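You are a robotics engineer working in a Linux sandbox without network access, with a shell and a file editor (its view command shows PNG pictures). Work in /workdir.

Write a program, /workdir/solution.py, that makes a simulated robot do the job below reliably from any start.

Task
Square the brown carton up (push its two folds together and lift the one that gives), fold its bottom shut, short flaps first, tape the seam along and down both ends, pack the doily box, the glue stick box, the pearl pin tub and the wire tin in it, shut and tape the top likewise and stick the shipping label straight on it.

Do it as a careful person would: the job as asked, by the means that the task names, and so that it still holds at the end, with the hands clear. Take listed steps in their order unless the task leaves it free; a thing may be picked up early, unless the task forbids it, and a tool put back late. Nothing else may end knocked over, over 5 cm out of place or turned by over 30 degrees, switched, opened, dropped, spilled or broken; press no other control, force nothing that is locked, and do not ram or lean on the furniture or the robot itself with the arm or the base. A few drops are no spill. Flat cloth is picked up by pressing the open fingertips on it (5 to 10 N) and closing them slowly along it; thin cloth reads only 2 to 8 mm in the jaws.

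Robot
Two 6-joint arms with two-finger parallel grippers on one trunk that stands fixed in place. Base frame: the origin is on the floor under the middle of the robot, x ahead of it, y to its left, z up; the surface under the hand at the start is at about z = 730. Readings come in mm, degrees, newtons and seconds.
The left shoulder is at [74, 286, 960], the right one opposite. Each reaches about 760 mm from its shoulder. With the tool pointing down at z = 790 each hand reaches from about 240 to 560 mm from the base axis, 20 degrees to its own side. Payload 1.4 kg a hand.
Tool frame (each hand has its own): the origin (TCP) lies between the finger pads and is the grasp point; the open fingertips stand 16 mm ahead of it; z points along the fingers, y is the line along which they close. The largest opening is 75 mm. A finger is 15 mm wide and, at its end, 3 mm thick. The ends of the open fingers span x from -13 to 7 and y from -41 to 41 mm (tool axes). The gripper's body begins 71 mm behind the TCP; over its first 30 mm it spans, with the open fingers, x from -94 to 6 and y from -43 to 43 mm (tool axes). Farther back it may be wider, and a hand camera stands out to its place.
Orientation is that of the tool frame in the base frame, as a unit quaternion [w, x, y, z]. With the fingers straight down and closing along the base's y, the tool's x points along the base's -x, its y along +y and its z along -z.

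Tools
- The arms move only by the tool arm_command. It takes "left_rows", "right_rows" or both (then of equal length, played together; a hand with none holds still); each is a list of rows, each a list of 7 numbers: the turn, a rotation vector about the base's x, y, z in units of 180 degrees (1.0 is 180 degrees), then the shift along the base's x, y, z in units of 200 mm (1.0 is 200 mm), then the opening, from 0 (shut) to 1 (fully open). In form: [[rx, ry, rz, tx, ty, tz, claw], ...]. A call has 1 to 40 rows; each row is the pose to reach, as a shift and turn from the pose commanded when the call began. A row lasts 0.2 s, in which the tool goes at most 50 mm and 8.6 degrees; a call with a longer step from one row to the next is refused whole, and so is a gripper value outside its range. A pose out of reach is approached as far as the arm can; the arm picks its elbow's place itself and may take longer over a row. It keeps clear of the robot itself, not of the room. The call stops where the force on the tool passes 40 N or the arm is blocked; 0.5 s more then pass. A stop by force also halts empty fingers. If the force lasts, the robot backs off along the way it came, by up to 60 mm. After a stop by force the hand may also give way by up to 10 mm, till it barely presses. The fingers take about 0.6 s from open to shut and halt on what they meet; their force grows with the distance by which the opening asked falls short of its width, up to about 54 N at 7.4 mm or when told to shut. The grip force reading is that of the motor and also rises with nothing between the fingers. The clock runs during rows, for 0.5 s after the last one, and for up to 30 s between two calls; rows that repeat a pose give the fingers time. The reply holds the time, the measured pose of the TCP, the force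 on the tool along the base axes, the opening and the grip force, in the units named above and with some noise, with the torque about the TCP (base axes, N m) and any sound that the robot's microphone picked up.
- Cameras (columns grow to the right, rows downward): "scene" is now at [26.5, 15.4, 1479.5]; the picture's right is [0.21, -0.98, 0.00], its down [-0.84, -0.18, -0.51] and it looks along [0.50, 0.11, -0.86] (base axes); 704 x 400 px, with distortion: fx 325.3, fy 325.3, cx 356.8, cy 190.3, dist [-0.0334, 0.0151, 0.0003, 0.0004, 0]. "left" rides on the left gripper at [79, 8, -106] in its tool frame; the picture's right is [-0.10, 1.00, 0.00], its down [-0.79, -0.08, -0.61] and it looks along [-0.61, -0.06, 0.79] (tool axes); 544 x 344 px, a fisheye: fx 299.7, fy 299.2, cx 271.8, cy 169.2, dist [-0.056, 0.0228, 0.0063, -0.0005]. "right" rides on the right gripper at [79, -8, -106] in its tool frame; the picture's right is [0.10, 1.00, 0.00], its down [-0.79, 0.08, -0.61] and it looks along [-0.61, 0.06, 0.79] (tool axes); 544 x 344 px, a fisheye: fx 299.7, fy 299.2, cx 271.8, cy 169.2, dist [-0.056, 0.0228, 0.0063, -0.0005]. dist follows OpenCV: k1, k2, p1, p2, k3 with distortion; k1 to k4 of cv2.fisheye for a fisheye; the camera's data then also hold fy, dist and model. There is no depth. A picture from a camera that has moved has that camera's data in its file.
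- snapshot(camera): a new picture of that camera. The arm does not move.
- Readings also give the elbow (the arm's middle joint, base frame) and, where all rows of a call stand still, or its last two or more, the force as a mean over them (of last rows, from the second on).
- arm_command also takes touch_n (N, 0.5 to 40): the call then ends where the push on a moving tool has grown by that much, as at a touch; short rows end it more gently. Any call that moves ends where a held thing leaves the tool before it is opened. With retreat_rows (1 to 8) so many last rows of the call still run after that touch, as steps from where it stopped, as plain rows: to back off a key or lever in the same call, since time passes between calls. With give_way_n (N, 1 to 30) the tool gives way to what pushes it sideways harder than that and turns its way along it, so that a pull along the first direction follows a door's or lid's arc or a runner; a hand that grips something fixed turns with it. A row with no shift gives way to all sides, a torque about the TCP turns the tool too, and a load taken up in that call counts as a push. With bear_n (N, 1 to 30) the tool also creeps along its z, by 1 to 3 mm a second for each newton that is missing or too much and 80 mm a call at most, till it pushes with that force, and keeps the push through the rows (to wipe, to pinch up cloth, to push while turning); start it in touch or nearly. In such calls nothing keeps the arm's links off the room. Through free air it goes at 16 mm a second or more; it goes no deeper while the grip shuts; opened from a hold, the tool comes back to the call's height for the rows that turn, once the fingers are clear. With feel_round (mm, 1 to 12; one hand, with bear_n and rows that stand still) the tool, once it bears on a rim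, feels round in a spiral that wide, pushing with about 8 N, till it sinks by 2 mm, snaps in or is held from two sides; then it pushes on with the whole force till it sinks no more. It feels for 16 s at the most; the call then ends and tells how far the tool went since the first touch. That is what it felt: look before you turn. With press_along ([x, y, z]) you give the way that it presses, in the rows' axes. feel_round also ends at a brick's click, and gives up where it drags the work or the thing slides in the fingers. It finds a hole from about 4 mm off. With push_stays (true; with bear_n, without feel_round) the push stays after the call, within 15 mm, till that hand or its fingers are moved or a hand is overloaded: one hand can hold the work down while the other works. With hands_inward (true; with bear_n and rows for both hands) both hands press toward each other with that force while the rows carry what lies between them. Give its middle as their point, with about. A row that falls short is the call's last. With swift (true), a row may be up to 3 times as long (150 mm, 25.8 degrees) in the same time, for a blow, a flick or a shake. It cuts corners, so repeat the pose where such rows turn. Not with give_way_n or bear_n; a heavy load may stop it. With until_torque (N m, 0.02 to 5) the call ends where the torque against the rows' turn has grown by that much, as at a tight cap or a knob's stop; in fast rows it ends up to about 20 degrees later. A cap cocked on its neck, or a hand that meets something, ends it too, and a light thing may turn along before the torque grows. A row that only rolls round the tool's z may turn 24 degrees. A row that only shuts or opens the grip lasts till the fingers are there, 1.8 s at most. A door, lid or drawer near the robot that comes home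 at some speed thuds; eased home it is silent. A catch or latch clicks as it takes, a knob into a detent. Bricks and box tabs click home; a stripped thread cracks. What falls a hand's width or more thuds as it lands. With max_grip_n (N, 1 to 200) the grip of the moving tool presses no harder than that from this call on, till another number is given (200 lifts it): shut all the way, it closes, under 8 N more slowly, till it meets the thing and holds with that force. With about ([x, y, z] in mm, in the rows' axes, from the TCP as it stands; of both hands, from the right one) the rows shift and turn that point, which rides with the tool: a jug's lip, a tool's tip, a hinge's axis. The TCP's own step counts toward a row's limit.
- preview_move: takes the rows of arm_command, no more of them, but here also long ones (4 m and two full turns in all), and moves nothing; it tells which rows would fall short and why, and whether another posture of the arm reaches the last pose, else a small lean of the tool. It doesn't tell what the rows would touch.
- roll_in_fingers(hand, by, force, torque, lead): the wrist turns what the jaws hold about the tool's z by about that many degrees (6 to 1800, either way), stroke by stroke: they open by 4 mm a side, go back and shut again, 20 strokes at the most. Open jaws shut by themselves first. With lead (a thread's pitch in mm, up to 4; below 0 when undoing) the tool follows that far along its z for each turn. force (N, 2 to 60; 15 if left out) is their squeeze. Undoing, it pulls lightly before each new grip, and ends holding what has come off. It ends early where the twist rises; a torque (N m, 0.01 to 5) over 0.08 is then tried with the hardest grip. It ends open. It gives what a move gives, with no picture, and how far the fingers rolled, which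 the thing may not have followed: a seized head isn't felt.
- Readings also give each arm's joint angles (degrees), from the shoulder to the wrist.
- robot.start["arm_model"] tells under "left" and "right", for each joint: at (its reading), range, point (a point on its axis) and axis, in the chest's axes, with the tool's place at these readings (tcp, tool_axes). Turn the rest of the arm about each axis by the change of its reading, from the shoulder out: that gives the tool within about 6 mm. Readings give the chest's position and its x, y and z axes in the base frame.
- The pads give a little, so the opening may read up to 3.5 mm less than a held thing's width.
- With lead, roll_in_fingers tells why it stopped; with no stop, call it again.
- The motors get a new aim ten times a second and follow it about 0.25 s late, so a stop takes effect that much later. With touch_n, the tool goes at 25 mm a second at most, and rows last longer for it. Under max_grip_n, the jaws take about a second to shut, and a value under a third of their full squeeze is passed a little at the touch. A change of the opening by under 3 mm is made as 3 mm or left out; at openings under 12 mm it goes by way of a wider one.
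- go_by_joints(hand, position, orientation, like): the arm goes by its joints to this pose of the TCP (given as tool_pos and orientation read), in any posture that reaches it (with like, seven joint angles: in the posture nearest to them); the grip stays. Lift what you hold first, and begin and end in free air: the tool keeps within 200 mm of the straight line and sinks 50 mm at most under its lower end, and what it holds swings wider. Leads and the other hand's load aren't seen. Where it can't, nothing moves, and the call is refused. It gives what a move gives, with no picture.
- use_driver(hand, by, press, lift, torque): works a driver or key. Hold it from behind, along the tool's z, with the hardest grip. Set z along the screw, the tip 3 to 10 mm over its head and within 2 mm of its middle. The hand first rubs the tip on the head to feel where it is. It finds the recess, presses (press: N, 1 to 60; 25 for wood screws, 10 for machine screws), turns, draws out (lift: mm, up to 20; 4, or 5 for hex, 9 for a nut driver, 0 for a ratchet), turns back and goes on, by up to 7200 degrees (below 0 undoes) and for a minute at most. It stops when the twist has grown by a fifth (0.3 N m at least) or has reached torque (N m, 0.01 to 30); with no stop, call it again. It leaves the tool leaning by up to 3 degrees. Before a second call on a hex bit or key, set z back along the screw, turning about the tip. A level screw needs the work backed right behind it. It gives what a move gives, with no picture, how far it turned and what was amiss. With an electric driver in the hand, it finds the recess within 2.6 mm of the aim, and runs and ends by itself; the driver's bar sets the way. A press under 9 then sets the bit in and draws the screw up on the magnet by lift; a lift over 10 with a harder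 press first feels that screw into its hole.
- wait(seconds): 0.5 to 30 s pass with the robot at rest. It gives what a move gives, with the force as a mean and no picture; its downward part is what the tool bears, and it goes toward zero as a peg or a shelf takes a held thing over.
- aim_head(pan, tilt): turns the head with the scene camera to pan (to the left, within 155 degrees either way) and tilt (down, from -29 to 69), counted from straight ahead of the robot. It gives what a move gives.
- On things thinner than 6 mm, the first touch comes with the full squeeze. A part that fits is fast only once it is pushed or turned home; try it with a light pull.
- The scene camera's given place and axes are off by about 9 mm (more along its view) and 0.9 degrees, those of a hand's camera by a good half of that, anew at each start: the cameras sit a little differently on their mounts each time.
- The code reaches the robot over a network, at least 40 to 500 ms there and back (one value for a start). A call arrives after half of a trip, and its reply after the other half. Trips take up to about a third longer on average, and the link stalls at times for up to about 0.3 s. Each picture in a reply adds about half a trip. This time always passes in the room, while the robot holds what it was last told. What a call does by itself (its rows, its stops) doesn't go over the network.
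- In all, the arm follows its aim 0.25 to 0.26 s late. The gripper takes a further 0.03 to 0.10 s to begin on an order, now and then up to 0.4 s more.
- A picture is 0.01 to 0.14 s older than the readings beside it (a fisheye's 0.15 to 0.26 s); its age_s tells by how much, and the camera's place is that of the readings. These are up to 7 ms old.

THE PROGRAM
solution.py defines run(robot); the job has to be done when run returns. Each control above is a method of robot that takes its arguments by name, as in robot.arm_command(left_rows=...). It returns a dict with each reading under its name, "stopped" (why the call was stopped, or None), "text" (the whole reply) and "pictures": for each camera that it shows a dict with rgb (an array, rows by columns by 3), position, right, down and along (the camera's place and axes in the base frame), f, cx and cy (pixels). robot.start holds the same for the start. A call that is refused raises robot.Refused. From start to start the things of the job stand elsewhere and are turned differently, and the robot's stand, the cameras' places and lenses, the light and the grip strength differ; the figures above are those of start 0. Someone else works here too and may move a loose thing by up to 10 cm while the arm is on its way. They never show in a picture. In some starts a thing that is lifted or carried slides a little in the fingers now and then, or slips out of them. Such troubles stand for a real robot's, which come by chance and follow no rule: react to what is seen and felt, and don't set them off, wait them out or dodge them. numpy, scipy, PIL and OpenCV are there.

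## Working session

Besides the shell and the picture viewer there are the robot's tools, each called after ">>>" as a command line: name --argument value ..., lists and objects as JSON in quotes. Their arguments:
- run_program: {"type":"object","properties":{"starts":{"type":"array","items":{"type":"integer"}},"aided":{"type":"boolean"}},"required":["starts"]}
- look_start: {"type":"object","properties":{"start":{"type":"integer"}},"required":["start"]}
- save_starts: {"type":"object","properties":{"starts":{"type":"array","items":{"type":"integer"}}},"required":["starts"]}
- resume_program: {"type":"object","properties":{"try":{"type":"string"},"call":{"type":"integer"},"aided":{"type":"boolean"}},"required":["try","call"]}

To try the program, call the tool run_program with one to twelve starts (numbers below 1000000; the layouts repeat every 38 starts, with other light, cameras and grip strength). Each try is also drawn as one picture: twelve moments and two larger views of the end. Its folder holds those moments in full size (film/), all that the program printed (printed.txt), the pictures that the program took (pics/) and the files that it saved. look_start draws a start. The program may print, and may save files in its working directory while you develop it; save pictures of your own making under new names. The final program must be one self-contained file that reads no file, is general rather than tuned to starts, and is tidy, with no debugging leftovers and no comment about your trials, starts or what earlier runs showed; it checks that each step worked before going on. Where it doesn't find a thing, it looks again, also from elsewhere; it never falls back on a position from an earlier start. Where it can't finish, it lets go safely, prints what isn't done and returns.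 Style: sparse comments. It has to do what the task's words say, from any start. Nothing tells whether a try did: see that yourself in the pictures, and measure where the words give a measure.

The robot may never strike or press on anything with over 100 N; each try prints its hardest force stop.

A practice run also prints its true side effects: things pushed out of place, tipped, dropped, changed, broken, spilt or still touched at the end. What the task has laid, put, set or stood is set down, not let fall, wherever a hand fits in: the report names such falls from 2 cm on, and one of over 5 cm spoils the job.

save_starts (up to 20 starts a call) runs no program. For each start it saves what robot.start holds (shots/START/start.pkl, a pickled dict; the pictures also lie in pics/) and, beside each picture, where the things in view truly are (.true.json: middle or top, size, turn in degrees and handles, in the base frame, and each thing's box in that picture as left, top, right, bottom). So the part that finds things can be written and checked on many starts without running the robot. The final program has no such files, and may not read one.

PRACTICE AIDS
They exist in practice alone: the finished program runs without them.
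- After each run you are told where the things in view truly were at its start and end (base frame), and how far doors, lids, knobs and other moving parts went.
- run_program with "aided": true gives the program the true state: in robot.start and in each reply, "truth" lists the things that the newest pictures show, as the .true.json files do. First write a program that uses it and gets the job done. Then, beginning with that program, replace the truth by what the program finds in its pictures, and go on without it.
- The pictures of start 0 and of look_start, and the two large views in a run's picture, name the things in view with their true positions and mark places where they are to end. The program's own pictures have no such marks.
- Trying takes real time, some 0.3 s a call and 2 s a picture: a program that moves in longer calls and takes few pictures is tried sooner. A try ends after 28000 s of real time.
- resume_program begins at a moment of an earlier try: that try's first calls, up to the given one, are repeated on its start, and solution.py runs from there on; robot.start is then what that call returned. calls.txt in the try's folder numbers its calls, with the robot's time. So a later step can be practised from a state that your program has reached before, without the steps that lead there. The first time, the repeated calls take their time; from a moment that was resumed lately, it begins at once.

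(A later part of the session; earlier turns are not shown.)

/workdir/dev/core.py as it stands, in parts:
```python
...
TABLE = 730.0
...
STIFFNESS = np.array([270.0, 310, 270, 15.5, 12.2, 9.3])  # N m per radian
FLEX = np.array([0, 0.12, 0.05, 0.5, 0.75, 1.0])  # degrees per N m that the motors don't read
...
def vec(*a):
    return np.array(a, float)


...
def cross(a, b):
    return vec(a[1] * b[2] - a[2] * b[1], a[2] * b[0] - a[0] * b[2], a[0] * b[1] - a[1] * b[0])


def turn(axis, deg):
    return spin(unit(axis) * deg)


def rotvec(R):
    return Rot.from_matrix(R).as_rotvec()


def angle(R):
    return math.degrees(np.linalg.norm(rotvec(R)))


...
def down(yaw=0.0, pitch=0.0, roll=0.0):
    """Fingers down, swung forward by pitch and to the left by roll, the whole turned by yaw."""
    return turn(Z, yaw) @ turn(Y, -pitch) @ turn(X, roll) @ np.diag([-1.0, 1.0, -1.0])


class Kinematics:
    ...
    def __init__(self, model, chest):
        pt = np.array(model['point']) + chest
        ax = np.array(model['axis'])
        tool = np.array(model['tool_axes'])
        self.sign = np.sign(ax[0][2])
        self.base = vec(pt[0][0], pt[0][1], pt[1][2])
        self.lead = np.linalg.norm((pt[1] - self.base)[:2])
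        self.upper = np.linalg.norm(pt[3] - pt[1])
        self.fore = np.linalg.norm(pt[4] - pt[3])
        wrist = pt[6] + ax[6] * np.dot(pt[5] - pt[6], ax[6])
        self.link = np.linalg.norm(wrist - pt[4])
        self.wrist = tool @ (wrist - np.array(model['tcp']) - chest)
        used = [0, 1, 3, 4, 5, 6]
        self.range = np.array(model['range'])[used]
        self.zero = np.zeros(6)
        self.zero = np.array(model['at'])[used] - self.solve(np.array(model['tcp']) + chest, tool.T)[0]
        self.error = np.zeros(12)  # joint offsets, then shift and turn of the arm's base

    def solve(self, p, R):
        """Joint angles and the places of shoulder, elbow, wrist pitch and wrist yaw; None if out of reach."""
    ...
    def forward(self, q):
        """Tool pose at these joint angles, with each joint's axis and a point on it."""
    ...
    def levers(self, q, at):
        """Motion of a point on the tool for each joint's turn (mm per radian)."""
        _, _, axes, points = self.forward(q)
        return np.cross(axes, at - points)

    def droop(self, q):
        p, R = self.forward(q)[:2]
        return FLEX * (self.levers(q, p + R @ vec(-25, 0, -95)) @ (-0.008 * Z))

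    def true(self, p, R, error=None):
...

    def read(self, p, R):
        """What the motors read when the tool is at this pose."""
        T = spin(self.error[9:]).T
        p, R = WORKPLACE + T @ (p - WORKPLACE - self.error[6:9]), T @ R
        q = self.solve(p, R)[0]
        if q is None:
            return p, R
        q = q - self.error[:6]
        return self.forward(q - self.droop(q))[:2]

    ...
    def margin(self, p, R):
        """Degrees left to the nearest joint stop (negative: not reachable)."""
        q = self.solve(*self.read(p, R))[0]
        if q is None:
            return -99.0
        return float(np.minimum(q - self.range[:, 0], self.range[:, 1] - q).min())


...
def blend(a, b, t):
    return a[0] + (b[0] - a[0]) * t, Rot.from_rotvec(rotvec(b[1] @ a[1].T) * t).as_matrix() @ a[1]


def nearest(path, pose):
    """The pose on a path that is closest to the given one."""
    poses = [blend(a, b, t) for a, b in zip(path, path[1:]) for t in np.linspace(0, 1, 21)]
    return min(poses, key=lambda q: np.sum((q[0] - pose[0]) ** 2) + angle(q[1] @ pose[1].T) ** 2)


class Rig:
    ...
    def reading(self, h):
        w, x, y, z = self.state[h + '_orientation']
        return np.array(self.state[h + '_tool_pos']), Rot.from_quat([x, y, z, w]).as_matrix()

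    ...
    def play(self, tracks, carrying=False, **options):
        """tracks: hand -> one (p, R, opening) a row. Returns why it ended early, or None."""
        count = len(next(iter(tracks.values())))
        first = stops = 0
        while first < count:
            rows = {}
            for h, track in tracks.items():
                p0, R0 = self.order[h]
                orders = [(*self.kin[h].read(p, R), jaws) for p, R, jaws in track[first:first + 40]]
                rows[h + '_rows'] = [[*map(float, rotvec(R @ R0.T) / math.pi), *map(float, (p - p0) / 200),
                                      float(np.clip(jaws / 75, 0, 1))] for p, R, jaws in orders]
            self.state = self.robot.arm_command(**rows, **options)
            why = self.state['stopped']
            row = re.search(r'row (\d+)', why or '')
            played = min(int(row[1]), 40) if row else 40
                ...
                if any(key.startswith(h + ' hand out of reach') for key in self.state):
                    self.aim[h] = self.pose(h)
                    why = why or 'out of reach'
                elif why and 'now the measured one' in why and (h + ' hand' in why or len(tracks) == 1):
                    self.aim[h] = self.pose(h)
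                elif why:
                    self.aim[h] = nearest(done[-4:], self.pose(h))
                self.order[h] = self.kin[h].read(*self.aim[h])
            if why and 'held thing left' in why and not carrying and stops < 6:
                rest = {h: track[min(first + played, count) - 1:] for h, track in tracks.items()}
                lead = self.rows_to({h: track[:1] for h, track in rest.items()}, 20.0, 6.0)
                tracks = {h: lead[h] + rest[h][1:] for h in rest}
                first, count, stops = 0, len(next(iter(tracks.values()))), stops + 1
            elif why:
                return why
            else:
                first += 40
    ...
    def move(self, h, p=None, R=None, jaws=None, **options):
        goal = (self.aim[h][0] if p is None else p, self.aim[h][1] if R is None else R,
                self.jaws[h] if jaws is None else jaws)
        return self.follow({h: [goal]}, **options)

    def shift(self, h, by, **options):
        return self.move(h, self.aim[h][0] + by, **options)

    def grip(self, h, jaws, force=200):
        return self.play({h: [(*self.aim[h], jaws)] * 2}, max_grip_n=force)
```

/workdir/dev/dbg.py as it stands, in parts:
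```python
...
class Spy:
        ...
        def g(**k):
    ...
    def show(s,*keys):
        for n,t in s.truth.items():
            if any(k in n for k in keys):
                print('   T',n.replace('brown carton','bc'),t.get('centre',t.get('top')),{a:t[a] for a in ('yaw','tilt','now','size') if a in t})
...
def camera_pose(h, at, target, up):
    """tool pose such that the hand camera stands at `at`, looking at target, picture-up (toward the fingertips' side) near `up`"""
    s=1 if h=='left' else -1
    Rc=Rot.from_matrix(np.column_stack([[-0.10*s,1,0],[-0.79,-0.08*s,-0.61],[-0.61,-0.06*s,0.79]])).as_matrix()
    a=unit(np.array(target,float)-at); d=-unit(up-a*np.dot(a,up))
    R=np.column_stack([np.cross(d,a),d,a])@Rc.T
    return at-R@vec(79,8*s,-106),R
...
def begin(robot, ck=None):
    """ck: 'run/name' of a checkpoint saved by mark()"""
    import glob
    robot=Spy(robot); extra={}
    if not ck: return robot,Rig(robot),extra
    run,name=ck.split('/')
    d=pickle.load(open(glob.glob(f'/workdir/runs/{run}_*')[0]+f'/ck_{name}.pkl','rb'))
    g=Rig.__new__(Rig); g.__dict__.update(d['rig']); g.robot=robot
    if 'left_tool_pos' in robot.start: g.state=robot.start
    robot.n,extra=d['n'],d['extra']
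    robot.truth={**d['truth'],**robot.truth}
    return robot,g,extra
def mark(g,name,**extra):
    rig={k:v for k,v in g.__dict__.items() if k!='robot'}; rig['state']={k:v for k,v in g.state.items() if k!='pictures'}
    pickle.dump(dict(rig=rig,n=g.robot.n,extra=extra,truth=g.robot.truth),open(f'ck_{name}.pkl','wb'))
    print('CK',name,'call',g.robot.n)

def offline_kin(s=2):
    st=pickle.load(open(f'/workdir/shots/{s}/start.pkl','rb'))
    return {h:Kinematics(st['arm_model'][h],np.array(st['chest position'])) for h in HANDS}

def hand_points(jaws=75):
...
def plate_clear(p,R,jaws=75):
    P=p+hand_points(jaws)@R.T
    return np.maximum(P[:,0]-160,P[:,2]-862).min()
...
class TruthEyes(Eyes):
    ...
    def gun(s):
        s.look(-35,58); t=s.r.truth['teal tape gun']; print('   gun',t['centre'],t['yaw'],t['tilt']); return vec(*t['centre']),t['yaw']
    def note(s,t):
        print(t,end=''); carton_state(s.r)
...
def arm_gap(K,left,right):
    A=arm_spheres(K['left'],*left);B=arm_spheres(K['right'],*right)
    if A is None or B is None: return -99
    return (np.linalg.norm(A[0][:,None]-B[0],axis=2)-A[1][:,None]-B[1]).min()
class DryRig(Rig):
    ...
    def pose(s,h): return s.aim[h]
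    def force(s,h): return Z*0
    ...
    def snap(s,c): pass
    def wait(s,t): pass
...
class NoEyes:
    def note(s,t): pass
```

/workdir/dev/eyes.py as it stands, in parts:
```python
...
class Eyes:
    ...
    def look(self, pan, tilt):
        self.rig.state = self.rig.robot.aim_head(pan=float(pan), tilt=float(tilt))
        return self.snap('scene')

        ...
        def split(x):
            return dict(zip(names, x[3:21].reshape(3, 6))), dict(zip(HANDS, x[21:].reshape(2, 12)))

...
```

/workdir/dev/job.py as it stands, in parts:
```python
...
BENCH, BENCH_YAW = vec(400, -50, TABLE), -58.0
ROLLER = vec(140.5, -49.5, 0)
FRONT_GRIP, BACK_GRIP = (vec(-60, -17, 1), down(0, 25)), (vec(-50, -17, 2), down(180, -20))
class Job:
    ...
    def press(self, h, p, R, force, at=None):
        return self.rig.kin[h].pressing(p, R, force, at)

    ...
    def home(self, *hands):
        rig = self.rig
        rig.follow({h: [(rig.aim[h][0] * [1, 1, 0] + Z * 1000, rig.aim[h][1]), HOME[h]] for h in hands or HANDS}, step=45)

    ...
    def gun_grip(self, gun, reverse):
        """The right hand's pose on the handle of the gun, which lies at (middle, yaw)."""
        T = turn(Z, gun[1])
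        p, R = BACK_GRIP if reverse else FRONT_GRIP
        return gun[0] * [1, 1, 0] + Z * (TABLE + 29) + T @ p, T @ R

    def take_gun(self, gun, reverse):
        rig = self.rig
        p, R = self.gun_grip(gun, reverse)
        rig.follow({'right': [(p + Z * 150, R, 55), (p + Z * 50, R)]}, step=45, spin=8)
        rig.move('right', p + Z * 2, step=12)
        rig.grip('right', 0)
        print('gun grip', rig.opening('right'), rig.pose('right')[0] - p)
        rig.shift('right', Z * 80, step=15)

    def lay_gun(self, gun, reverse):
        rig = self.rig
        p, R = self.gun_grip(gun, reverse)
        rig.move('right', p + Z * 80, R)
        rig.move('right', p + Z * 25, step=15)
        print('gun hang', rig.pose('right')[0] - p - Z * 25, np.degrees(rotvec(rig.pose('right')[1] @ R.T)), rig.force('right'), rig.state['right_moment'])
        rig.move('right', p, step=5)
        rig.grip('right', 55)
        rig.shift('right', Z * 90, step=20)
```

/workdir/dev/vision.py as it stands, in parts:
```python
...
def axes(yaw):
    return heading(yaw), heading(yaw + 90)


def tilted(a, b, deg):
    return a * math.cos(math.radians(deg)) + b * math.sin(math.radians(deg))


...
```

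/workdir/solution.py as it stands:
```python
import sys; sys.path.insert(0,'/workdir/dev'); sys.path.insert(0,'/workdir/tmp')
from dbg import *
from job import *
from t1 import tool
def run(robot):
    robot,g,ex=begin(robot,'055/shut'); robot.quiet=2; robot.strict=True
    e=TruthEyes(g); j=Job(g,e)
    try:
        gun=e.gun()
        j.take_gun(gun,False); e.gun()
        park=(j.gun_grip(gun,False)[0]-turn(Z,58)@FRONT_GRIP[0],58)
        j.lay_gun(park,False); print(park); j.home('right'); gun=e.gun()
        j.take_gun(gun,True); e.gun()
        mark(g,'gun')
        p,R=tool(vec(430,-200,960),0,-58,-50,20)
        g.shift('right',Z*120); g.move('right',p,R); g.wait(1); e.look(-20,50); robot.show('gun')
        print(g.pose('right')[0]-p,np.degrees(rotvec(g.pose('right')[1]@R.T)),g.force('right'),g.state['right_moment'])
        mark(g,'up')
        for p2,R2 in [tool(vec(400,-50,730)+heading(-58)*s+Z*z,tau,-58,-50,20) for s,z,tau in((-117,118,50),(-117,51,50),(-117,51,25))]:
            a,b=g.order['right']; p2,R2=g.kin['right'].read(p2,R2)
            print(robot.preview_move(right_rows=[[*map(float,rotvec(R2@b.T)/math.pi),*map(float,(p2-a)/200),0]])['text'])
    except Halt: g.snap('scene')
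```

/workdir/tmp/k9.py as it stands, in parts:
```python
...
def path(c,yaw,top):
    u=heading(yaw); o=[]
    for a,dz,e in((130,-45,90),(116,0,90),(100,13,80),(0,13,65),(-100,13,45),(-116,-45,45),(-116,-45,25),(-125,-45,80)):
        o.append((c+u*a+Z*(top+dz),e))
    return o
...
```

```bash
cd /workdir; python3 - <<'EOF'
p='/workdir/dev/core.py'; s=open(p).read()
s=s.replace("""        self.error = np.zeros(12)  # joint offsets, then shift and turn of the arm's base
""","""        self.error = np.zeros(12)  # joint offsets, then shift and turn of the arm's base
        self.load = 0.0, np.zeros(3)  # weight in the hand, and its place in the tool's frame
""")
s=s.replace("""    def droop(self, q):
        p, R = self.forward(q)[:2]
        return FLEX * (self.levers(q, p + R @ vec(-25, 0, -95)) @ (-0.008 * Z))
""","""    def torque(self, q, weight, at):
        p, R = self.forward(q)[:2]
        return self.levers(q, p + R @ at) @ Z * -weight / 1000

    def droop(self, q):
        return FLEX * (self.torque(q, 8.0, vec(-25, 0, -95)) + self.torque(q, *self.load))
""")
s=s.replace('''    def read(self, p, R):
        """What the motors read when the tool is at this pose."""''','''    def read(self, p, R):
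        """What the motors have to be told for the tool to come to this pose."""''')
s=s.replace("return self.forward(q - self.droop(q))[:2]","return self.forward(q - self.droop(q) - np.degrees(self.torque(q, *self.load) / STIFFNESS))[:2]")
a=s.index("            rows = {}\n"); b=s.index("            if why and 'held thing left'")
s=s[:a]+'''            rows, orders = {}, {}
            for h, track in tracks.items():
                p0, R0 = self.order[h]
                orders[h] = [(*self.kin[h].read(p, R), jaws) for p, R, jaws in track[first:first + 40]]
                if np.linalg.norm(orders[h][0][0] - p0) > 49 or angle(orders[h][0][1] @ R0.T) > 8.5:
                    orders[h][0] = (*blend((p0, R0), orders[h][0], 0.6), orders[h][0][2])
                rows[h + '_rows'] = [[*map(float, rotvec(R @ R0.T) / math.pi), *map(float, (p - p0) / 200),
                                      float(np.clip(jaws / 75, 0, 1))] for p, R, jaws in orders[h]]
            self.state = self.robot.arm_command(**rows, **options)
            why = self.state['stopped']
            row = re.search(r'row (\\d+)', why or '')
            played = min(int(row[1]), 40) if row else 40
            for h, track in tracks.items():
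                done = [(*self.aim[h], self.jaws[h])] + track[first:first + played]
                told = [self.order[h]] + orders[h][:played]
                self.aim[h], self.jaws[h], self.order[h] = done[-1][:2], done[-1][2], told[-1][:2]
                if any(key.startswith(h + ' hand out of reach') for key in self.state):
                    self.aim[h], self.order[h] = self.pose(h), self.reading(h)
                    why = why or 'out of reach'
                elif why and 'now the measured one' in why and (h + ' hand' in why or len(tracks) == 1):
                    self.aim[h], self.order[h] = self.pose(h), self.reading(h)
                elif why:
                    self.aim[h], self.order[h] = nearest(done[-4:], self.pose(h)), nearest(told[-4:], self.reading(h))
'''+s[b:]
open(p,'w').write(s)
p='/workdir/dev/dbg.py'; s=open(p).read()
s=s.replace("    if 'left_tool_pos' in robot.start","    for k in g.kin.values(): k.__dict__.setdefault('load',(0.0,Z*0))\n    if 'left_tool_pos' in robot.start")
open(p,'w').write(s)
p='/workdir/dev/job.py'; s=open(p).read()
s=s.replace("""        rig.shift('right', Z * 80, step=15)
""","""        rig.kin['right'].load = GUN_WEIGHT, R.T @ (gun[0] * [1, 1, 0] + Z * (TABLE + 29) + turn(Z, gun[1]) @ GUN_CENTRE - p)
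        rig.shift('right', Z * 80, step=15)
""")
s=s.replace("""        rig.move('right', p, step=5)
        rig.grip('right', 55)""","""        rig.move('right', p, step=5)
        rig.kin['right'].load = 0.0, 0 * Z
        rig.move('right', p)
        rig.grip('right', 55)""")
s=s.replace("ROLLER = vec(140.5, -49.5, 0)","ROLLER, GUN_CENTRE, GUN_WEIGHT = vec(140.5, -49.5, 0), vec(20, -5, 0), 4.3")
open(p,'w').write(s)
EOF
cat > tmp/t1.py <<'EOF'
import sys; sys.path.insert(0,'/workdir/dev')
from dbg import *
ROLLER=vec(140.5,-49.5,0)
def grasp(gx,phi):
    return vec(gx,-17,2),down(180,-phi)
def tool(P,tau,yaw,gx=-50,phi=20):
    u,v=axes(yaw); x=-tilted(Z,-u,tau); G=np.column_stack([x,cross(-v,x),-v])
    p,R=grasp(gx,phi); return P+G@(p-ROLLER),G@R
EOF
cat > tmp/t2.py <<'EOF'
from t1 import *
K=offline_kin()
for at in (vec(560,-80,800),vec(520,-40,800),vec(500,0,820),vec(380,20,800),vec(560,-120,790)):
  for up in (Z,-Z,X,-X,Y,-Y):
    p,R=camera_pose('left',at,vec(420,-160,770),up); 
    low=(p+hand_points(0)@R.T)[:,2].min()
    if K['left'].margin(p,R)>5: print(at,up,round(K['left'].margin(p,R)),p,low,round(arm_gap(K,(p,R,0),(*tool(vec(400,-130,755),20,-58),22))))
EOF
cd tmp; python3 t2.py
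```

```text
[520. -40. 800.] [1. 0. 0.] 17 [ 438.2 -141.   774.6] 747.0668029104444 74
[520. -40. 800.] [-0. -1. -0.] 5 [ 438.2 -141.2  775.3] 716.2565993423432 113
[500.   0. 820.] [1. 0. 0.] 18 [ 444.7 -114.8  783.9] 760.1863934553911 69
[380.  20. 800.] [-0. -0. -1.] 66 [ 408.1 -107.3  776.8] 760.1854879275033 15
[380.  20. 800.] [-1. -0. -0.] 8 [ 406.5 -108.   778.8] 729.9905507796221 120
[380.  20. 800.] [0. 1. 0.] 43 [ 409.7 -107.1  777.5] 764.4515885822026 -6
```

```bash
cd /workdir; cat > solution.py <<'EOF'
import sys; sys.path.insert(0,'/workdir/dev'); sys.path.insert(0,'/workdir/tmp')
from dbg import *
from job import *
from t1 import tool
def run(robot):
    robot,g,ex=begin(robot,'048/cal'); robot.quiet=2; robot.strict=True
    e=TruthEyes(g); j=Job(g,e)
    try:
        gun=e.gun()
        j.take_gun(gun,False)
        park=(j.gun_grip(gun,False)[0]-turn(Z,58)@FRONT_GRIP[0],58)
        j.lay_gun(park,False); j.home('right'); gun=e.gun()
        j.take_gun(gun,True); g.shift('right',Z*120)
        u,v=axes(-58); P=vec(440,-200,742+13)
        g.move('right',*tool(P+Z*50,20,-58)); g.wait(1)
        print(g.pose('right')[0]-g.aim['right'][0],np.degrees(rotvec(g.pose('right')[1]@g.aim['right'][1].T)),g.force('right'))
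        e.look(-20,55); robot.show('gun')
        mark(g,'up')
        for at in (vec(400,70,800),vec(530,40,800),vec(300,60,800)):
            p,R=camera_pose('left',at,P+Z*110,-Z); print(g.kin['left'].margin(p,R),plate_clear(p,R),arm_gap(g.kin,(p,R,75),(*g.aim['right'],22)))
            if g.kin['left'].margin(p,R)>3 and plate_clear(p,R)>10:
                g.move('left',p,R,75); g.snap('left')
    except Halt: g.snap('scene')
EOF
```

```text
(no output)
```

>>> resume_program --try "runs/048_start2" --call 60 --aided true

```text
start 2: the program ran to its end; ended at 119 s after 30 calls; force stops 0; side effects: kit tape gun is still touched; picture: runs/057_start2/film.png
truly, at the start (base frame, mm): brown carton middle [386.0, 0.0, 732.0], turned -88.0 degrees; doily box middle [496.0, 194.0, 746.0], turned -64.0 degrees; brown carton inside top [347.0, -1.0, 803.0], turned -88.0 degrees; glue stick box middle [346.0, 247.0, 741.0], turned -36.0 degrees; pearl pin tub middle [630.0, -142.0, 747.0], turned 127.0 degrees; wire tin middle [788.0, -315.0, 743.0], turned 159.0 degrees; shipping label middle [539.0, 330.0, 805.0], turned -91.0 degrees; doily ruffle middle [202.0, 558.0, 769.0], turned -16.0 degrees; doily ruffle middle [285.0, 574.0, 769.0], turned 31.0 degrees; doily ruffle middle [186.0, 643.0, 769.0], turned -157.0 degrees; doily ruffle middle [268.0, 659.0, 769.0], turned -110.0 degrees; ribbon bow middle [390.0, 595.0, 762.0], turned 101.0 degrees; teal tape gun middle [497.0, -400.0, 759.0], turned 16.0 degrees; pick board middle [277.0, 617.0, 743.0], turned -79.0 degrees; doily ruffle middle [351.0, 675.0, 769.0], turned -63.0 degrees; brown carton right bottom flap middle [315.0, -173.0, 734.0], turned to -0.0 degrees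 (shut 90.0, open 0.0)
truly, at the end (base frame, mm): doily box middle [496.0, 194.0, 746.0], turned -64.0 degrees; brown carton inside top [347.0, -1.0, 803.0], turned -88.0 degrees; glue stick box middle [346.0, 247.0, 741.0], turned -36.0 degrees; pearl pin tub middle [630.0, -142.0, 747.0], turned 127.0 degrees; wire tin middle [788.0, -315.0, 743.0], turned 159.0 degrees; shipping label middle [539.0, 330.0, 805.0], turned -91.0 degrees; teal tape gun middle [440.0, -198.0, 958.0], turned -55.0 degrees; brown carton front bottom flap middle [305.0, -3.0, 732.0], turned to 0.0 degrees (shut 90.0, open 0.0); brown carton back wall middle [391.0, -140.0, 741.0], turned to 178.0 degrees (shut 90.0, open 0.0); brown carton left wall middle [385.0, 30.0, 738.0], turned to 2.0 degrees (shut 90.0, open 0.0); brown carton left bottom flap middle [308.0, 27.0, 738.0], turned to 0.0 degrees (shut 90.0, open 0.0); brown carton back bottom flap middle [310.0, -143.0, 741.0], turned to 0.0 degrees (shut 90.0, open 0.0); brown carton front top flap middle [467.0, 3.0, 732.0], turned to 0.0 degrees (shut 90.0, open 0.0); brown carton left top flap middle [463.0, 33.0, 738.0], turned to 0.0 degrees (shut 90.0, open 0.0); brown carton back top flap middle [472.0, -137.0, 741.0], turned to 0.0 degrees (shut 90.0, open 0.0); leaflet middle [793.0, 18.0, 863.0], turned -73.0 degrees
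truly, parts that move: brown carton right bottom flap turns from 90 (shut) to 0 (open) degrees: -0 at the start, -0 to -0 on the way, -0 at the end; brown carton back bottom flap turns from 90 (shut) to 0 (open) degrees: 0 at the start, 0 to 0 on the way, 0 at the end; brown carton back top flap turns from 90 (shut) to 0 (open) degrees: 0 at the start, 0 to 0 on the way, 0 at the end; brown carton back wall turns from 90 (shut) to 0 (open) degrees: 178 at the start, 178 to 178 on the way, 178 at the end; brown carton front top flap turns from 90 (shut) to 0 (open) degrees: 0 at the start, 0 to 0 on the way, 0 at the end; brown carton left wall turns from 90 (shut) to 0 (open) degrees: 2 at the start, 2 to 2 on the way, 2 at the end; brown carton left top flap turns from 90 (shut) to 0 (open) degrees: 0 at the start, 0 to 0 on the way, 0 at the end; brown carton front bottom flap turns from 90 (shut) to 0 (open) degrees: 0 at the start, 0 to 0 on the way, 0 at the end
   gun [497.0, -400.0, 759.0] 16.0 0
gun grip 21.9 [1.2 0.2 2.8]
gun hang [ 0.2 -2.1  1.6] [-0.1 -0.5 -0.1] [ 0.3  0.1 -3.6] [-0.3, 0.13, -0.01]
   gun [462.0, -374.0, 759.0] 58.0 0
gun grip 21.9 [1.9 0.7 2.5]
[-0.3  0.8  1.3] [0.1 0.3 0.1] [ 0.8 -0.1 -3.4]
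   T teal tape gun [440.0, -198.0, 958.0] {'yaw': -55.0, 'tilt': 91, 'size': [307.0, 125.0, 58.0]}
CK up call 84
45.59961317450495 190.50482664103083 114.24080143611683
-99.0 277.6373727395156 108.19455398578404
43.307837910702915 98.49995039737786 116.58894722321199
```

```bash
cd /workdir; python3 dev/montage.py 057 left -s 1.7 -c 2
```

```text
/workdir/runs/057_start2 2 (585, 1850, 3)
```

View /workdir/tmp/a.png

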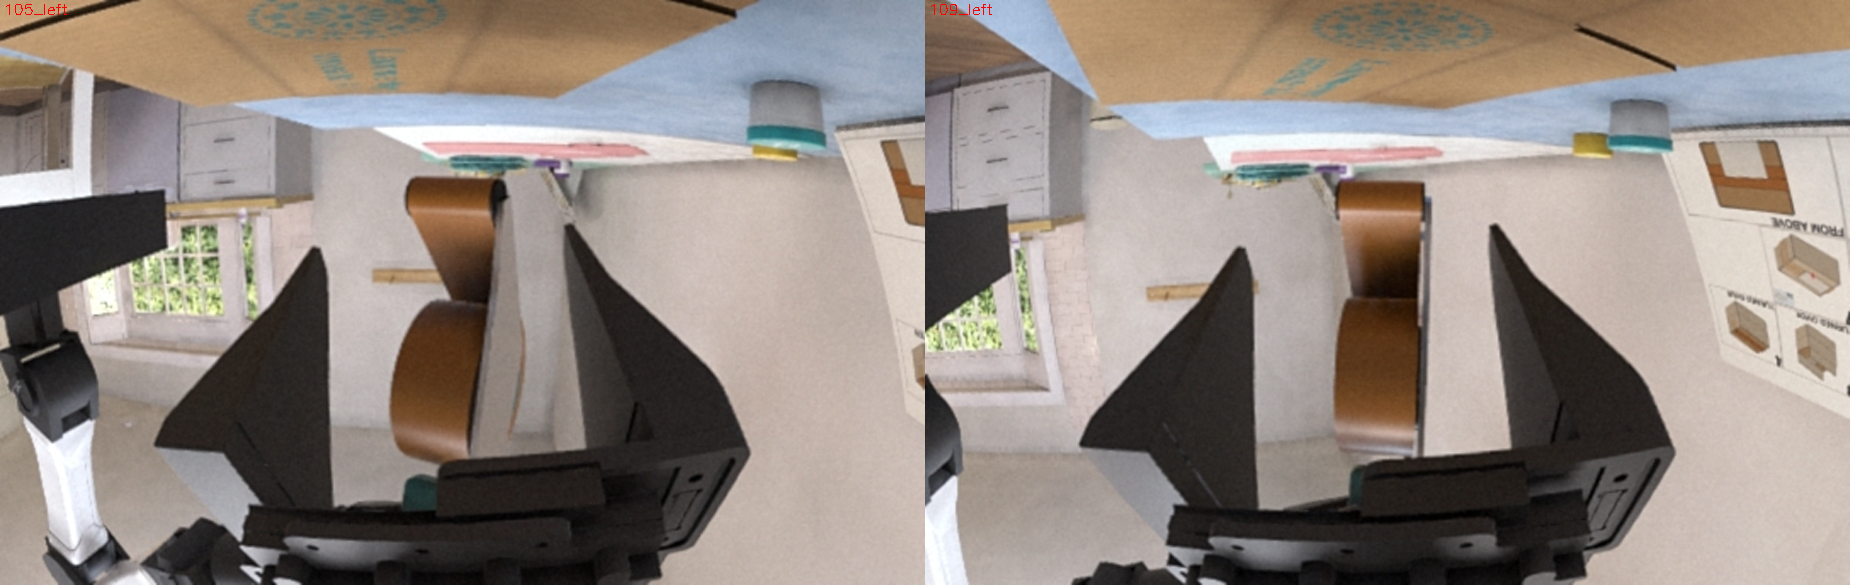

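```bash
cd /workdir; cat > solution.py <<'EOF'
import sys; sys.path.insert(0,'/workdir/dev'); sys.path.insert(0,'/workdir/tmp')
from dbg import *
from job import *
from t1 import tool
def run(robot):
    robot,g,ex=begin(robot,'057/up'); robot.quiet=2; robot.strict=True
    e=TruthEyes(g); j=Job(g,e)
    u,v=axes(-58); P=vec(440,-200,742+13)
    def roller():
        p,R=g.pose('right'); return p+R@BACK_GRIP[1].T@(ROLLER-BACK_GRIP[0])
    def rep(t,snap=True):
        g.wait(0.5); d=roller()-P; F=g.force('right')
        print(t,'roller uvz',vec(d@u,d@v,d[2]),'F',vec(F@u,F@v,F[2]),'Mv',round(np.dot(g.state['right_moment'],v),2))
        if snap: g.snap('left'); g.snap('scene'); e.note('')
    try:
        g.move('left',*camera_pose('left',vec(430,50,810),P+Z*90,-Z),75)
        rep('free',False)
        g.move('right',*tool(P+Z*10,20,-58),step=10); rep('near',False)
        g.move('right',*j.press('right',*tool(P,20,-58),-Z*8,P)); rep('pressed')
        for s in (20,50,90):
            g.move('right',*j.press('right',*tool(P-u*s,20,-58),-Z*8,P-u*s),step=8); rep(s)
        mark(g,'drawn')
        for z in (20,50):
            g.move('right',*tool(P-u*90+Z*z,20,-58),step=8); rep(('up',z))
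    except Halt: g.snap('scene')
EOF
cat > dev/hm.py <<'EOF'
#!/usr/bin/env python3
"""hm.py run name x0,y0,x1,y1 scale cols [flip]: crops of pictures"""
import sys,glob,cv2,numpy as np,os
run=sorted(glob.glob(f'/workdir/runs/{sys.argv[1]}*'))[-1]; ims=[]; s=float(sys.argv[-2]); c=int(sys.argv[-1])
for spec in sys.argv[2:-2]:
    name,box=spec.split(':'); x0,y0,x1,y1=map(int,box.split(','))
    for f in sorted(glob.glob(f'{run}/pics/*{name}*.png')):
        if os.path.basename(f).startswith('000'): continue
        im=cv2.imread(f)
        if im.shape[1]==544: im=im[::-1,::-1]
        im=cv2.resize(np.ascontiguousarray(im[y0:y1,x0:x1]),None,fx=s,fy=s,interpolation=cv2.INTER_CUBIC)
        cv2.putText(im,os.path.basename(f)[:-4],(3,14),0,0.5,(0,0,255),1); ims.append(im)
H=max(i.shape[0] for i in ims); W=max(i.shape[1] for i in ims); rows=(len(ims)+c-1)//c
m=np.zeros((rows*H,c*W,3),np.uint8)
for k,i in enumerate(ims): m[k//c*H:k//c*H+i.shape[0],k%c*W:k%c*W+i.shape[1]]=i
cv2.imwrite('/workdir/tmp/a.png',m); print(len(ims),m.shape)
EOF
```

```text
(no output)
```

>>> resume_program --try "runs/057_start2" --call 84 --aided true

```text
start 2: the program ran to its end; ended at 144 s after 34 calls; force stops 0; side effects: kit tape gun is still touched; picture: runs/058_start2/film.png
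truly, at the start (base frame, mm): brown carton middle [386.0, 0.0, 732.0], turned -88.0 degrees; doily box middle [496.0, 194.0, 746.0], turned -64.0 degrees; brown carton inside top [347.0, -1.0, 803.0], turned -88.0 degrees; glue stick box middle [346.0, 247.0, 741.0], turned -36.0 degrees; pearl pin tub middle [630.0, -142.0, 747.0], turned 127.0 degrees; wire tin middle [788.0, -315.0, 743.0], turned 159.0 degrees; shipping label middle [539.0, 330.0, 805.0], turned -91.0 degrees; doily ruffle middle [202.0, 558.0, 769.0], turned -16.0 degrees; doily ruffle middle [285.0, 574.0, 769.0], turned 31.0 degrees; doily ruffle middle [186.0, 643.0, 769.0], turned -157.0 degrees; doily ruffle middle [268.0, 659.0, 769.0], turned -110.0 degrees; ribbon bow middle [390.0, 595.0, 762.0], turned 101.0 degrees; teal tape gun middle [497.0, -400.0, 759.0], turned 16.0 degrees; pick board middle [277.0, 617.0, 743.0], turned -79.0 degrees; doily ruffle middle [351.0, 675.0, 769.0], turned -63.0 degrees; brown carton right bottom flap middle [315.0, -173.0, 734.0], turned to -0.0 degrees (shut 90.0, open 0.0)
truly, at the end (base frame, mm): doily box middle [496.0, 194.0, 746.0], turned -64.0 degrees; brown carton inside top [347.0, -1.0, 803.0], turned -88.0 degrees; glue stick box middle [346.0, 247.0, 741.0], turned -36.0 degrees; pearl pin tub middle [630.0, -142.0, 747.0], turned 127.0 degrees; wire tin middle [788.0, -315.0, 743.0], turned 159.0 degrees; shipping label middle [539.0, 330.0, 805.0], turned -91.0 degrees; teal tape gun middle [392.0, -128.0, 954.0], turned -58.0 degrees; brown carton back top flap middle [472.0, -137.0, 740.0], turned to 0.3 degrees (shut 90.0, open 0.0); brown carton back wall middle [391.0, -140.0, 741.0], turned to 178.0 degrees (shut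 90.0, open 0.0); brown carton front top flap middle [467.0, 3.0, 732.0], turned to 0.0 degrees (shut 90.0, open 0.0); brown carton left top flap middle [463.0, 33.0, 738.0], turned to 0.0 degrees (shut 90.0, open 0.0); brown carton left wall middle [385.0, 30.0, 738.0], turned to 2.0 degrees (shut 90.0, open 0.0); brown carton back bottom flap middle [310.0, -143.0, 741.0], turned to 0.0 degrees (shut 90.0, open 0.0); brown carton front bottom flap middle [305.0, -3.0, 732.0], turned to -0.0 degrees (shut 90.0, open 0.0); brown carton left bottom flap middle [308.0, 27.0, 738.0], turned to 0.0 degrees (shut 90.0, open 0.0); leaflet middle [793.0, 18.0, 863.0], turned -73.0 degrees
truly, parts that move: brown carton right bottom flap turns from 90 (shut) to 0 (open) degrees: -0 at the start, -0 to -0 on the way, -0 at the end; brown carton back bottom flap turns from 90 (shut) to 0 (open) degrees: 0 at the start, 0 to 0 on the way, 0 at the end; brown carton back top flap turns from 90 (shut) to 0 (open) degrees: 0 at the start, 0 to 0.3 on the way, 0.3 at the end; brown carton back wall turns from 90 (shut) to 0 (open) degrees: 178 at the start, 178 to 178 on the way, 178 at the end; brown carton front top flap turns from 90 (shut) to 0 (open) degrees: 0 at the start, 0 to 0 on the way, 0 at the end; brown carton left wall turns from 90 (shut) to 0 (open) degrees: 2 at the start, 2 to 2 on the way, 2 at the end; brown carton left top flap turns from 90 (shut) to 0 (open) degrees: 0 at the start, 0 to 0 on the way, 0 at the end; brown carton front bottom flap turns from 90 (shut) to 0 (open) degrees: 0 at the start, 0 to 0 on the way, -0 at the end
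free roller uvz [-1.8 -0.7 51. ] F [ 0.5  0.5 -3.8] Mv 0.22
near roller uvz [-1.3 -1.9  9.2] F [-0.4 -0.2 -2.7] Mv 0.21
pressed roller uvz [-5.2 -8.5 -8.9] F [-0.3 -0.3  3.4] Mv -0.03
   T c[386, 0, 735] y-88 t2 lw=2
20 roller uvz [-19.1  -8.9  -8. ] F [1.1 0.9 1.6] Mv -0.16
   T c[386, 0, 735] y-88 t2 lw=2
50 roller uvz [-46.4  -9.7  -6.6] F [1.5 0.2 1. ] Mv -0.18
   T c[386, 0, 735] y-88 t2 lw=2
90 roller uvz [-80.4 -12.2  -5.5] F [ 2.9 -1.5  1.8] Mv -0.13
   T c[386, 0, 735] y-88 t2 lw=2
CK drawn call 108
('up', 20) roller uvz [-78.2 -21.8   8.9] F [ 2.2  0.4 -7.5] Mv 0.13
   T c[386, 0, 735] y-88 t2 lw=2
('up', 50) roller uvz [-84.1  -5.   48.2] F [ 1.8 -0.7 -5.7] Mv 0.12
   T c[386, 0, 735] y-88 t2 lw=2
```

```bash
cd /workdir; python3 dev/hm.py 058 left:170,130,400,330 scene:310,110,540,310 2 4
```

```text
13 (1600, 1840, 3)
```

View /workdir/tmp/a.png

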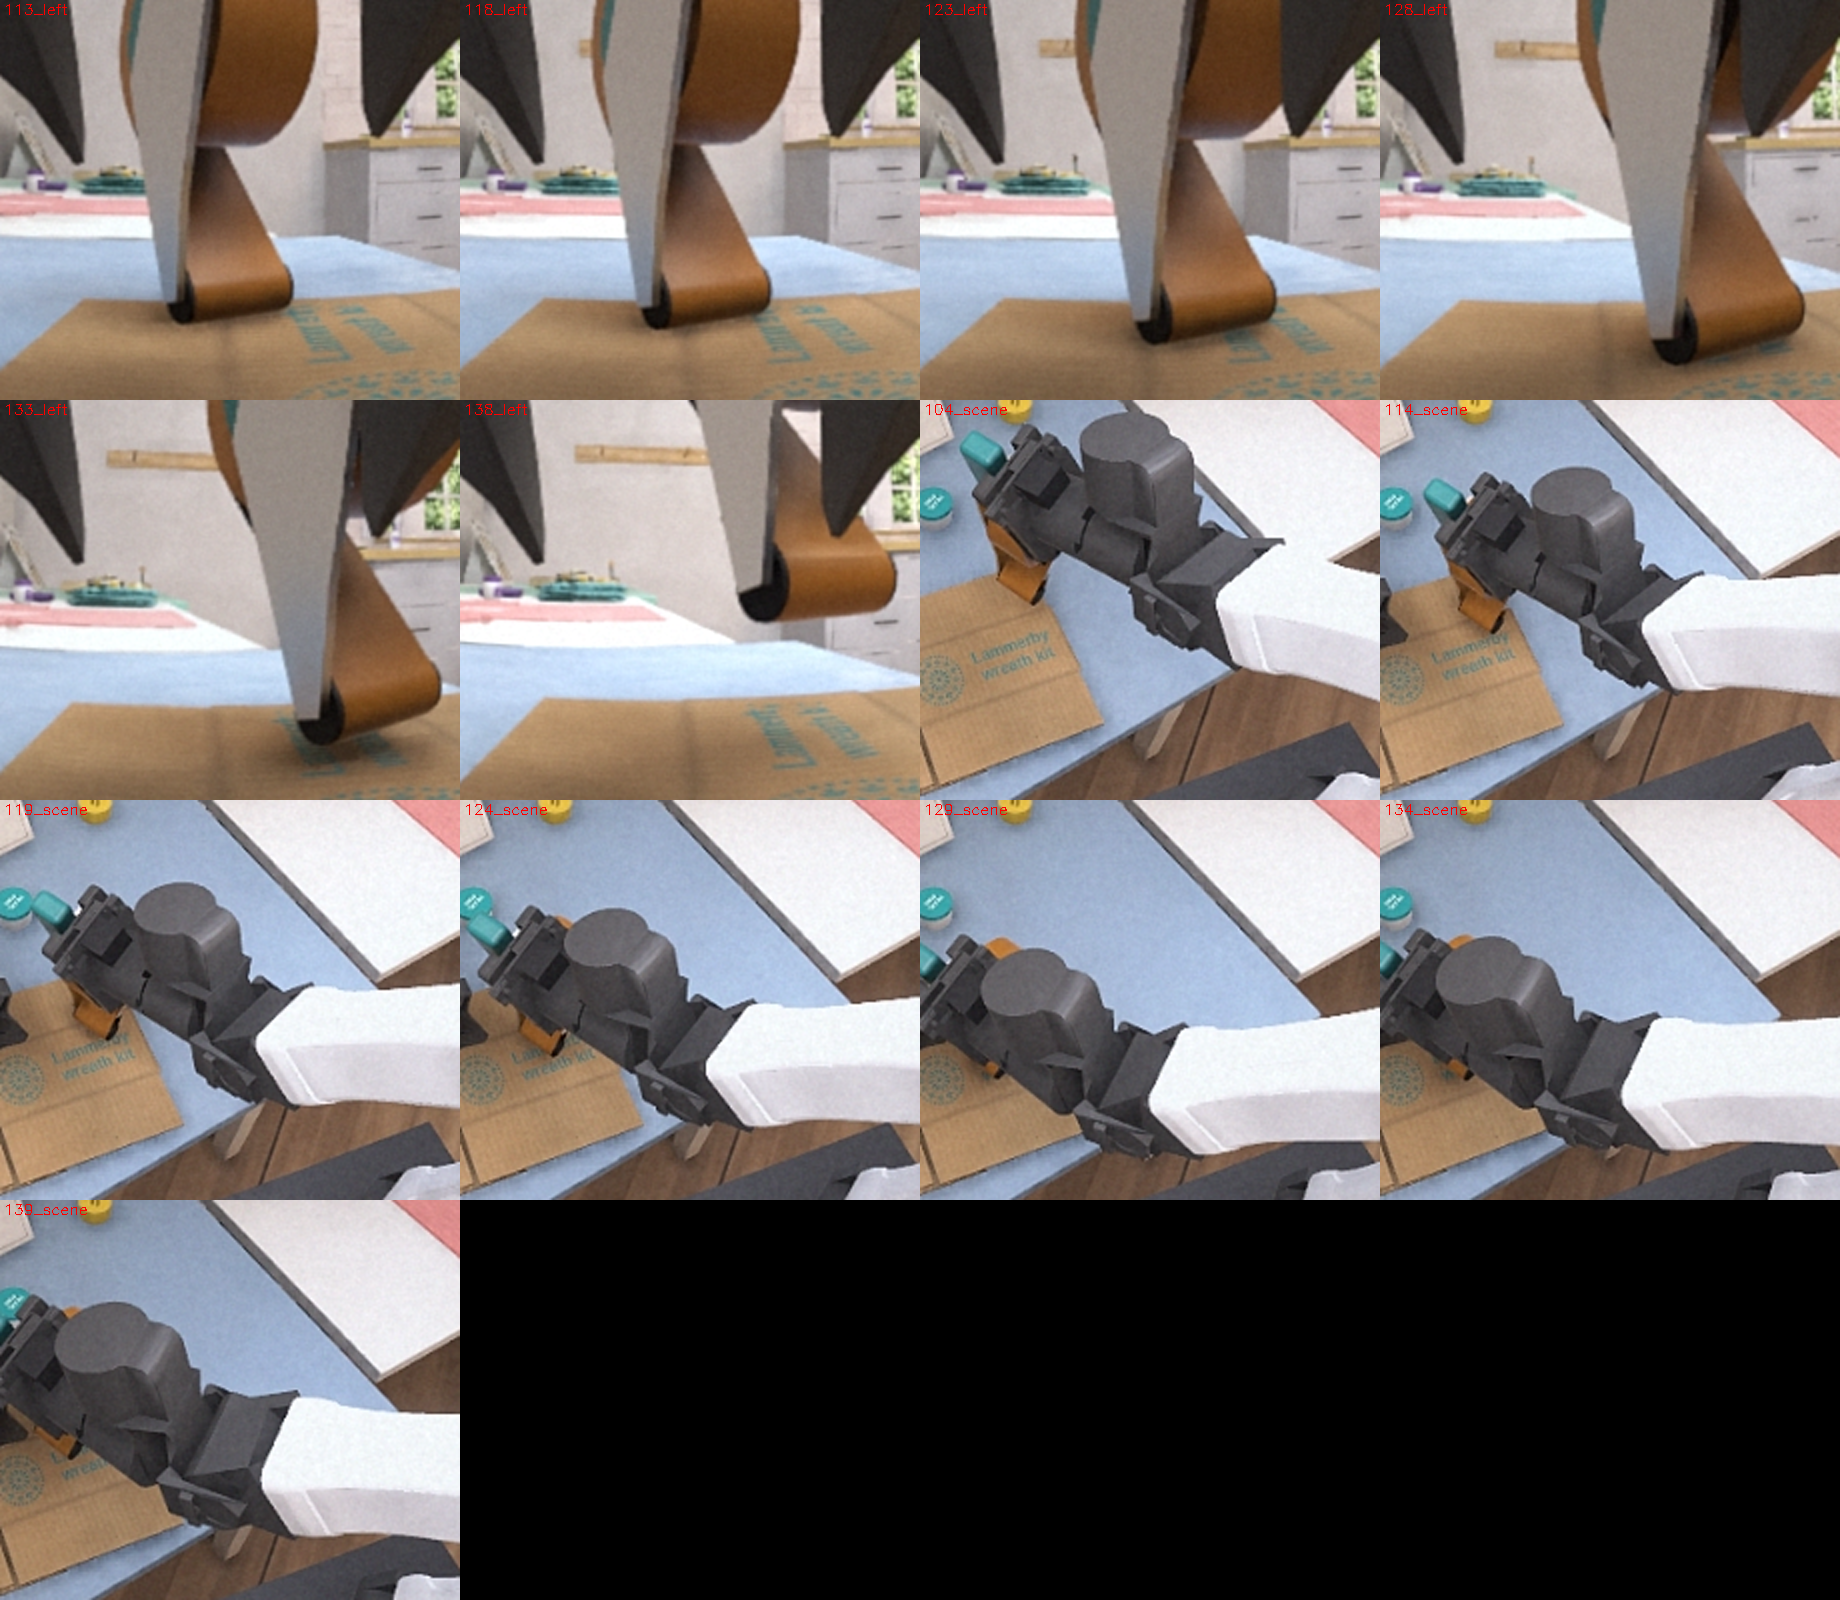

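View /workdir/runs/058_start2/film.png

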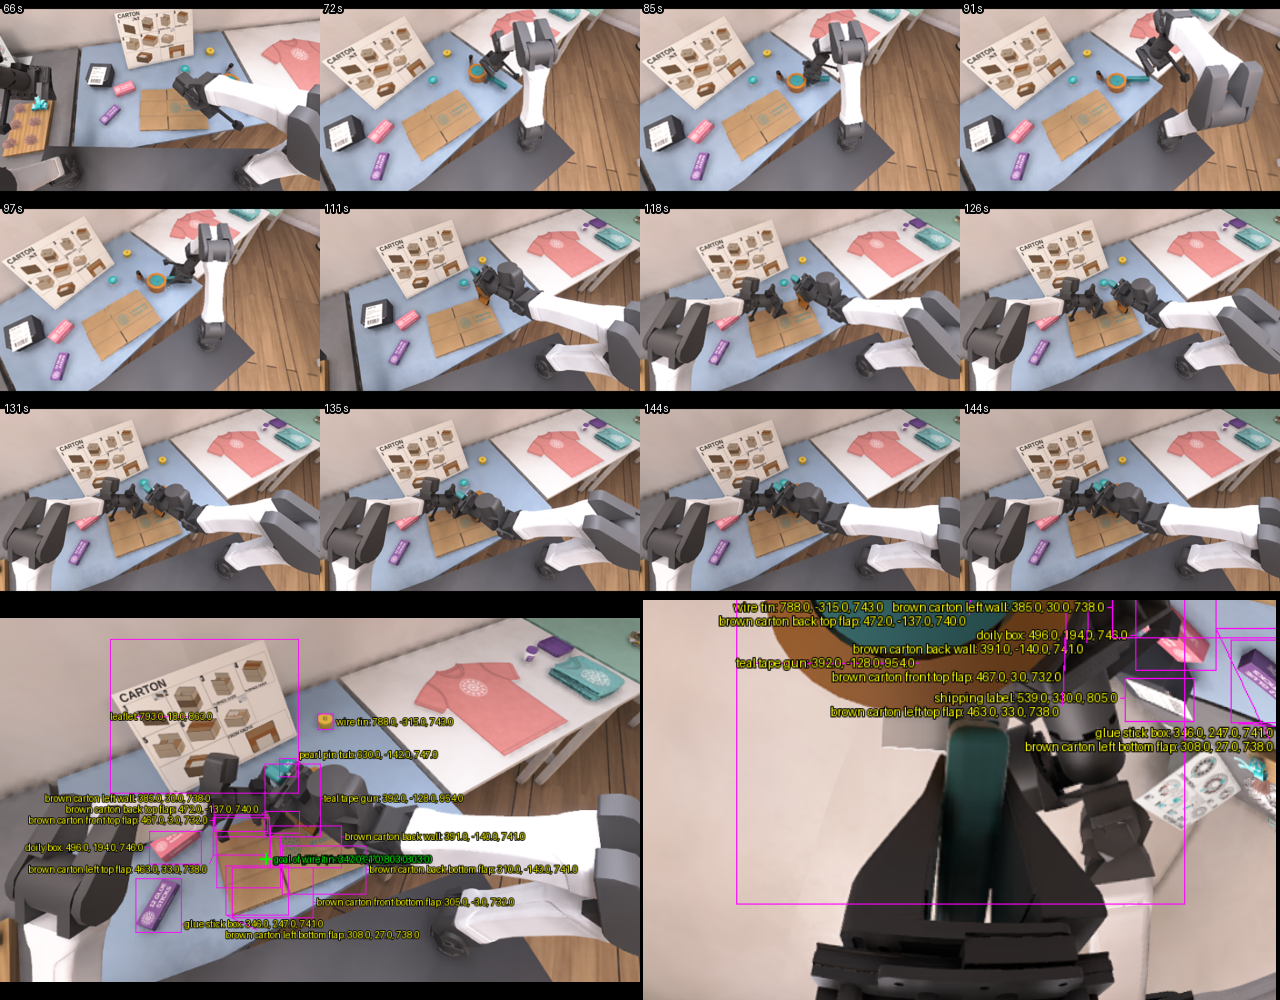

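```bash
cd /workdir; ls -la runs/058_start2/film | head -20; python3 -c "
import cv2,glob
for f in sorted(glob.glob('runs/058_start2/film/*'))[-4:]: print(f,cv2.imread(f).shape)"
```

```text
total 3108
drwxr-xr-x 2 agent agent   4096 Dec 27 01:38 .
drwxr-xr-x 4 agent agent   4096 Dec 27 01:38 ..
-rw-r--r-- 1 agent agent 255332 Jan  1  1970 00_66s.png
-rw-r--r-- 1 agent agent 268945 Jan  1  1970 01_72s.png
-rw-r--r-- 1 agent agent 268114 Jan  1  1970 02_85s.png
-rw-r--r-- 1 agent agent 266962 Jan  1  1970 03_91s.png
-rw-r--r-- 1 agent agent 266248 Jan  1  1970 04_97s.png
-rw-r--r-- 1 agent agent 263776 Jan  1  1970 05_111s.png
-rw-r--r-- 1 agent agent 253878 Jan  1  1970 06_118s.png
-rw-r--r-- 1 agent agent 267937 Jan  1  1970 07_126s.png
-rw-r--r-- 1 agent agent 265737 Jan  1  1970 08_131s.png
-rw-r--r-- 1 agent agent 260323 Jan  1  1970 09_135s.png
-rw-r--r-- 1 agent agent 256304 Jan  1  1970 10_144s.png
-rw-r--r-- 1 agent agent 256102 Jan  1  1970 11_144s.png
runs/058_start2/film/08_131s.png (400, 640, 3)
runs/058_start2/film/09_135s.png (400, 640, 3)
runs/058_start2/film/10_144s.png (400, 640, 3)
runs/058_start2/film/11_144s.png (400, 640, 3)
```

```bash
cd /workdir; for d in runs/00* runs/01*; do echo $d $(ls $d/pics | grep png | grep -v '^000' | grep -c right) $(grep -l -i 'gun' $d/solution.py); done 2>/dev/null | head -20
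```

```text
runs/003_start2 0
runs/004_start2 3
runs/005_start2 8
runs/006_start2 2
runs/007_start2 0
runs/008_start2 1
runs/009_start2 1
runs/010_start2 1
runs/011_start2 1
runs/012_start2 1
runs/013_start2 1
runs/014_start2 0
runs/015_start2 0
runs/016_start2 0
runs/017_start2 0
runs/018_start2 0
runs/019_start2 0
```

```bash
cd /workdir; python3 dev/montage.py 005 right -s 1.15 -c 3
```

```text
/workdir/runs/005_start2 8 (1188, 1878, 3)
```

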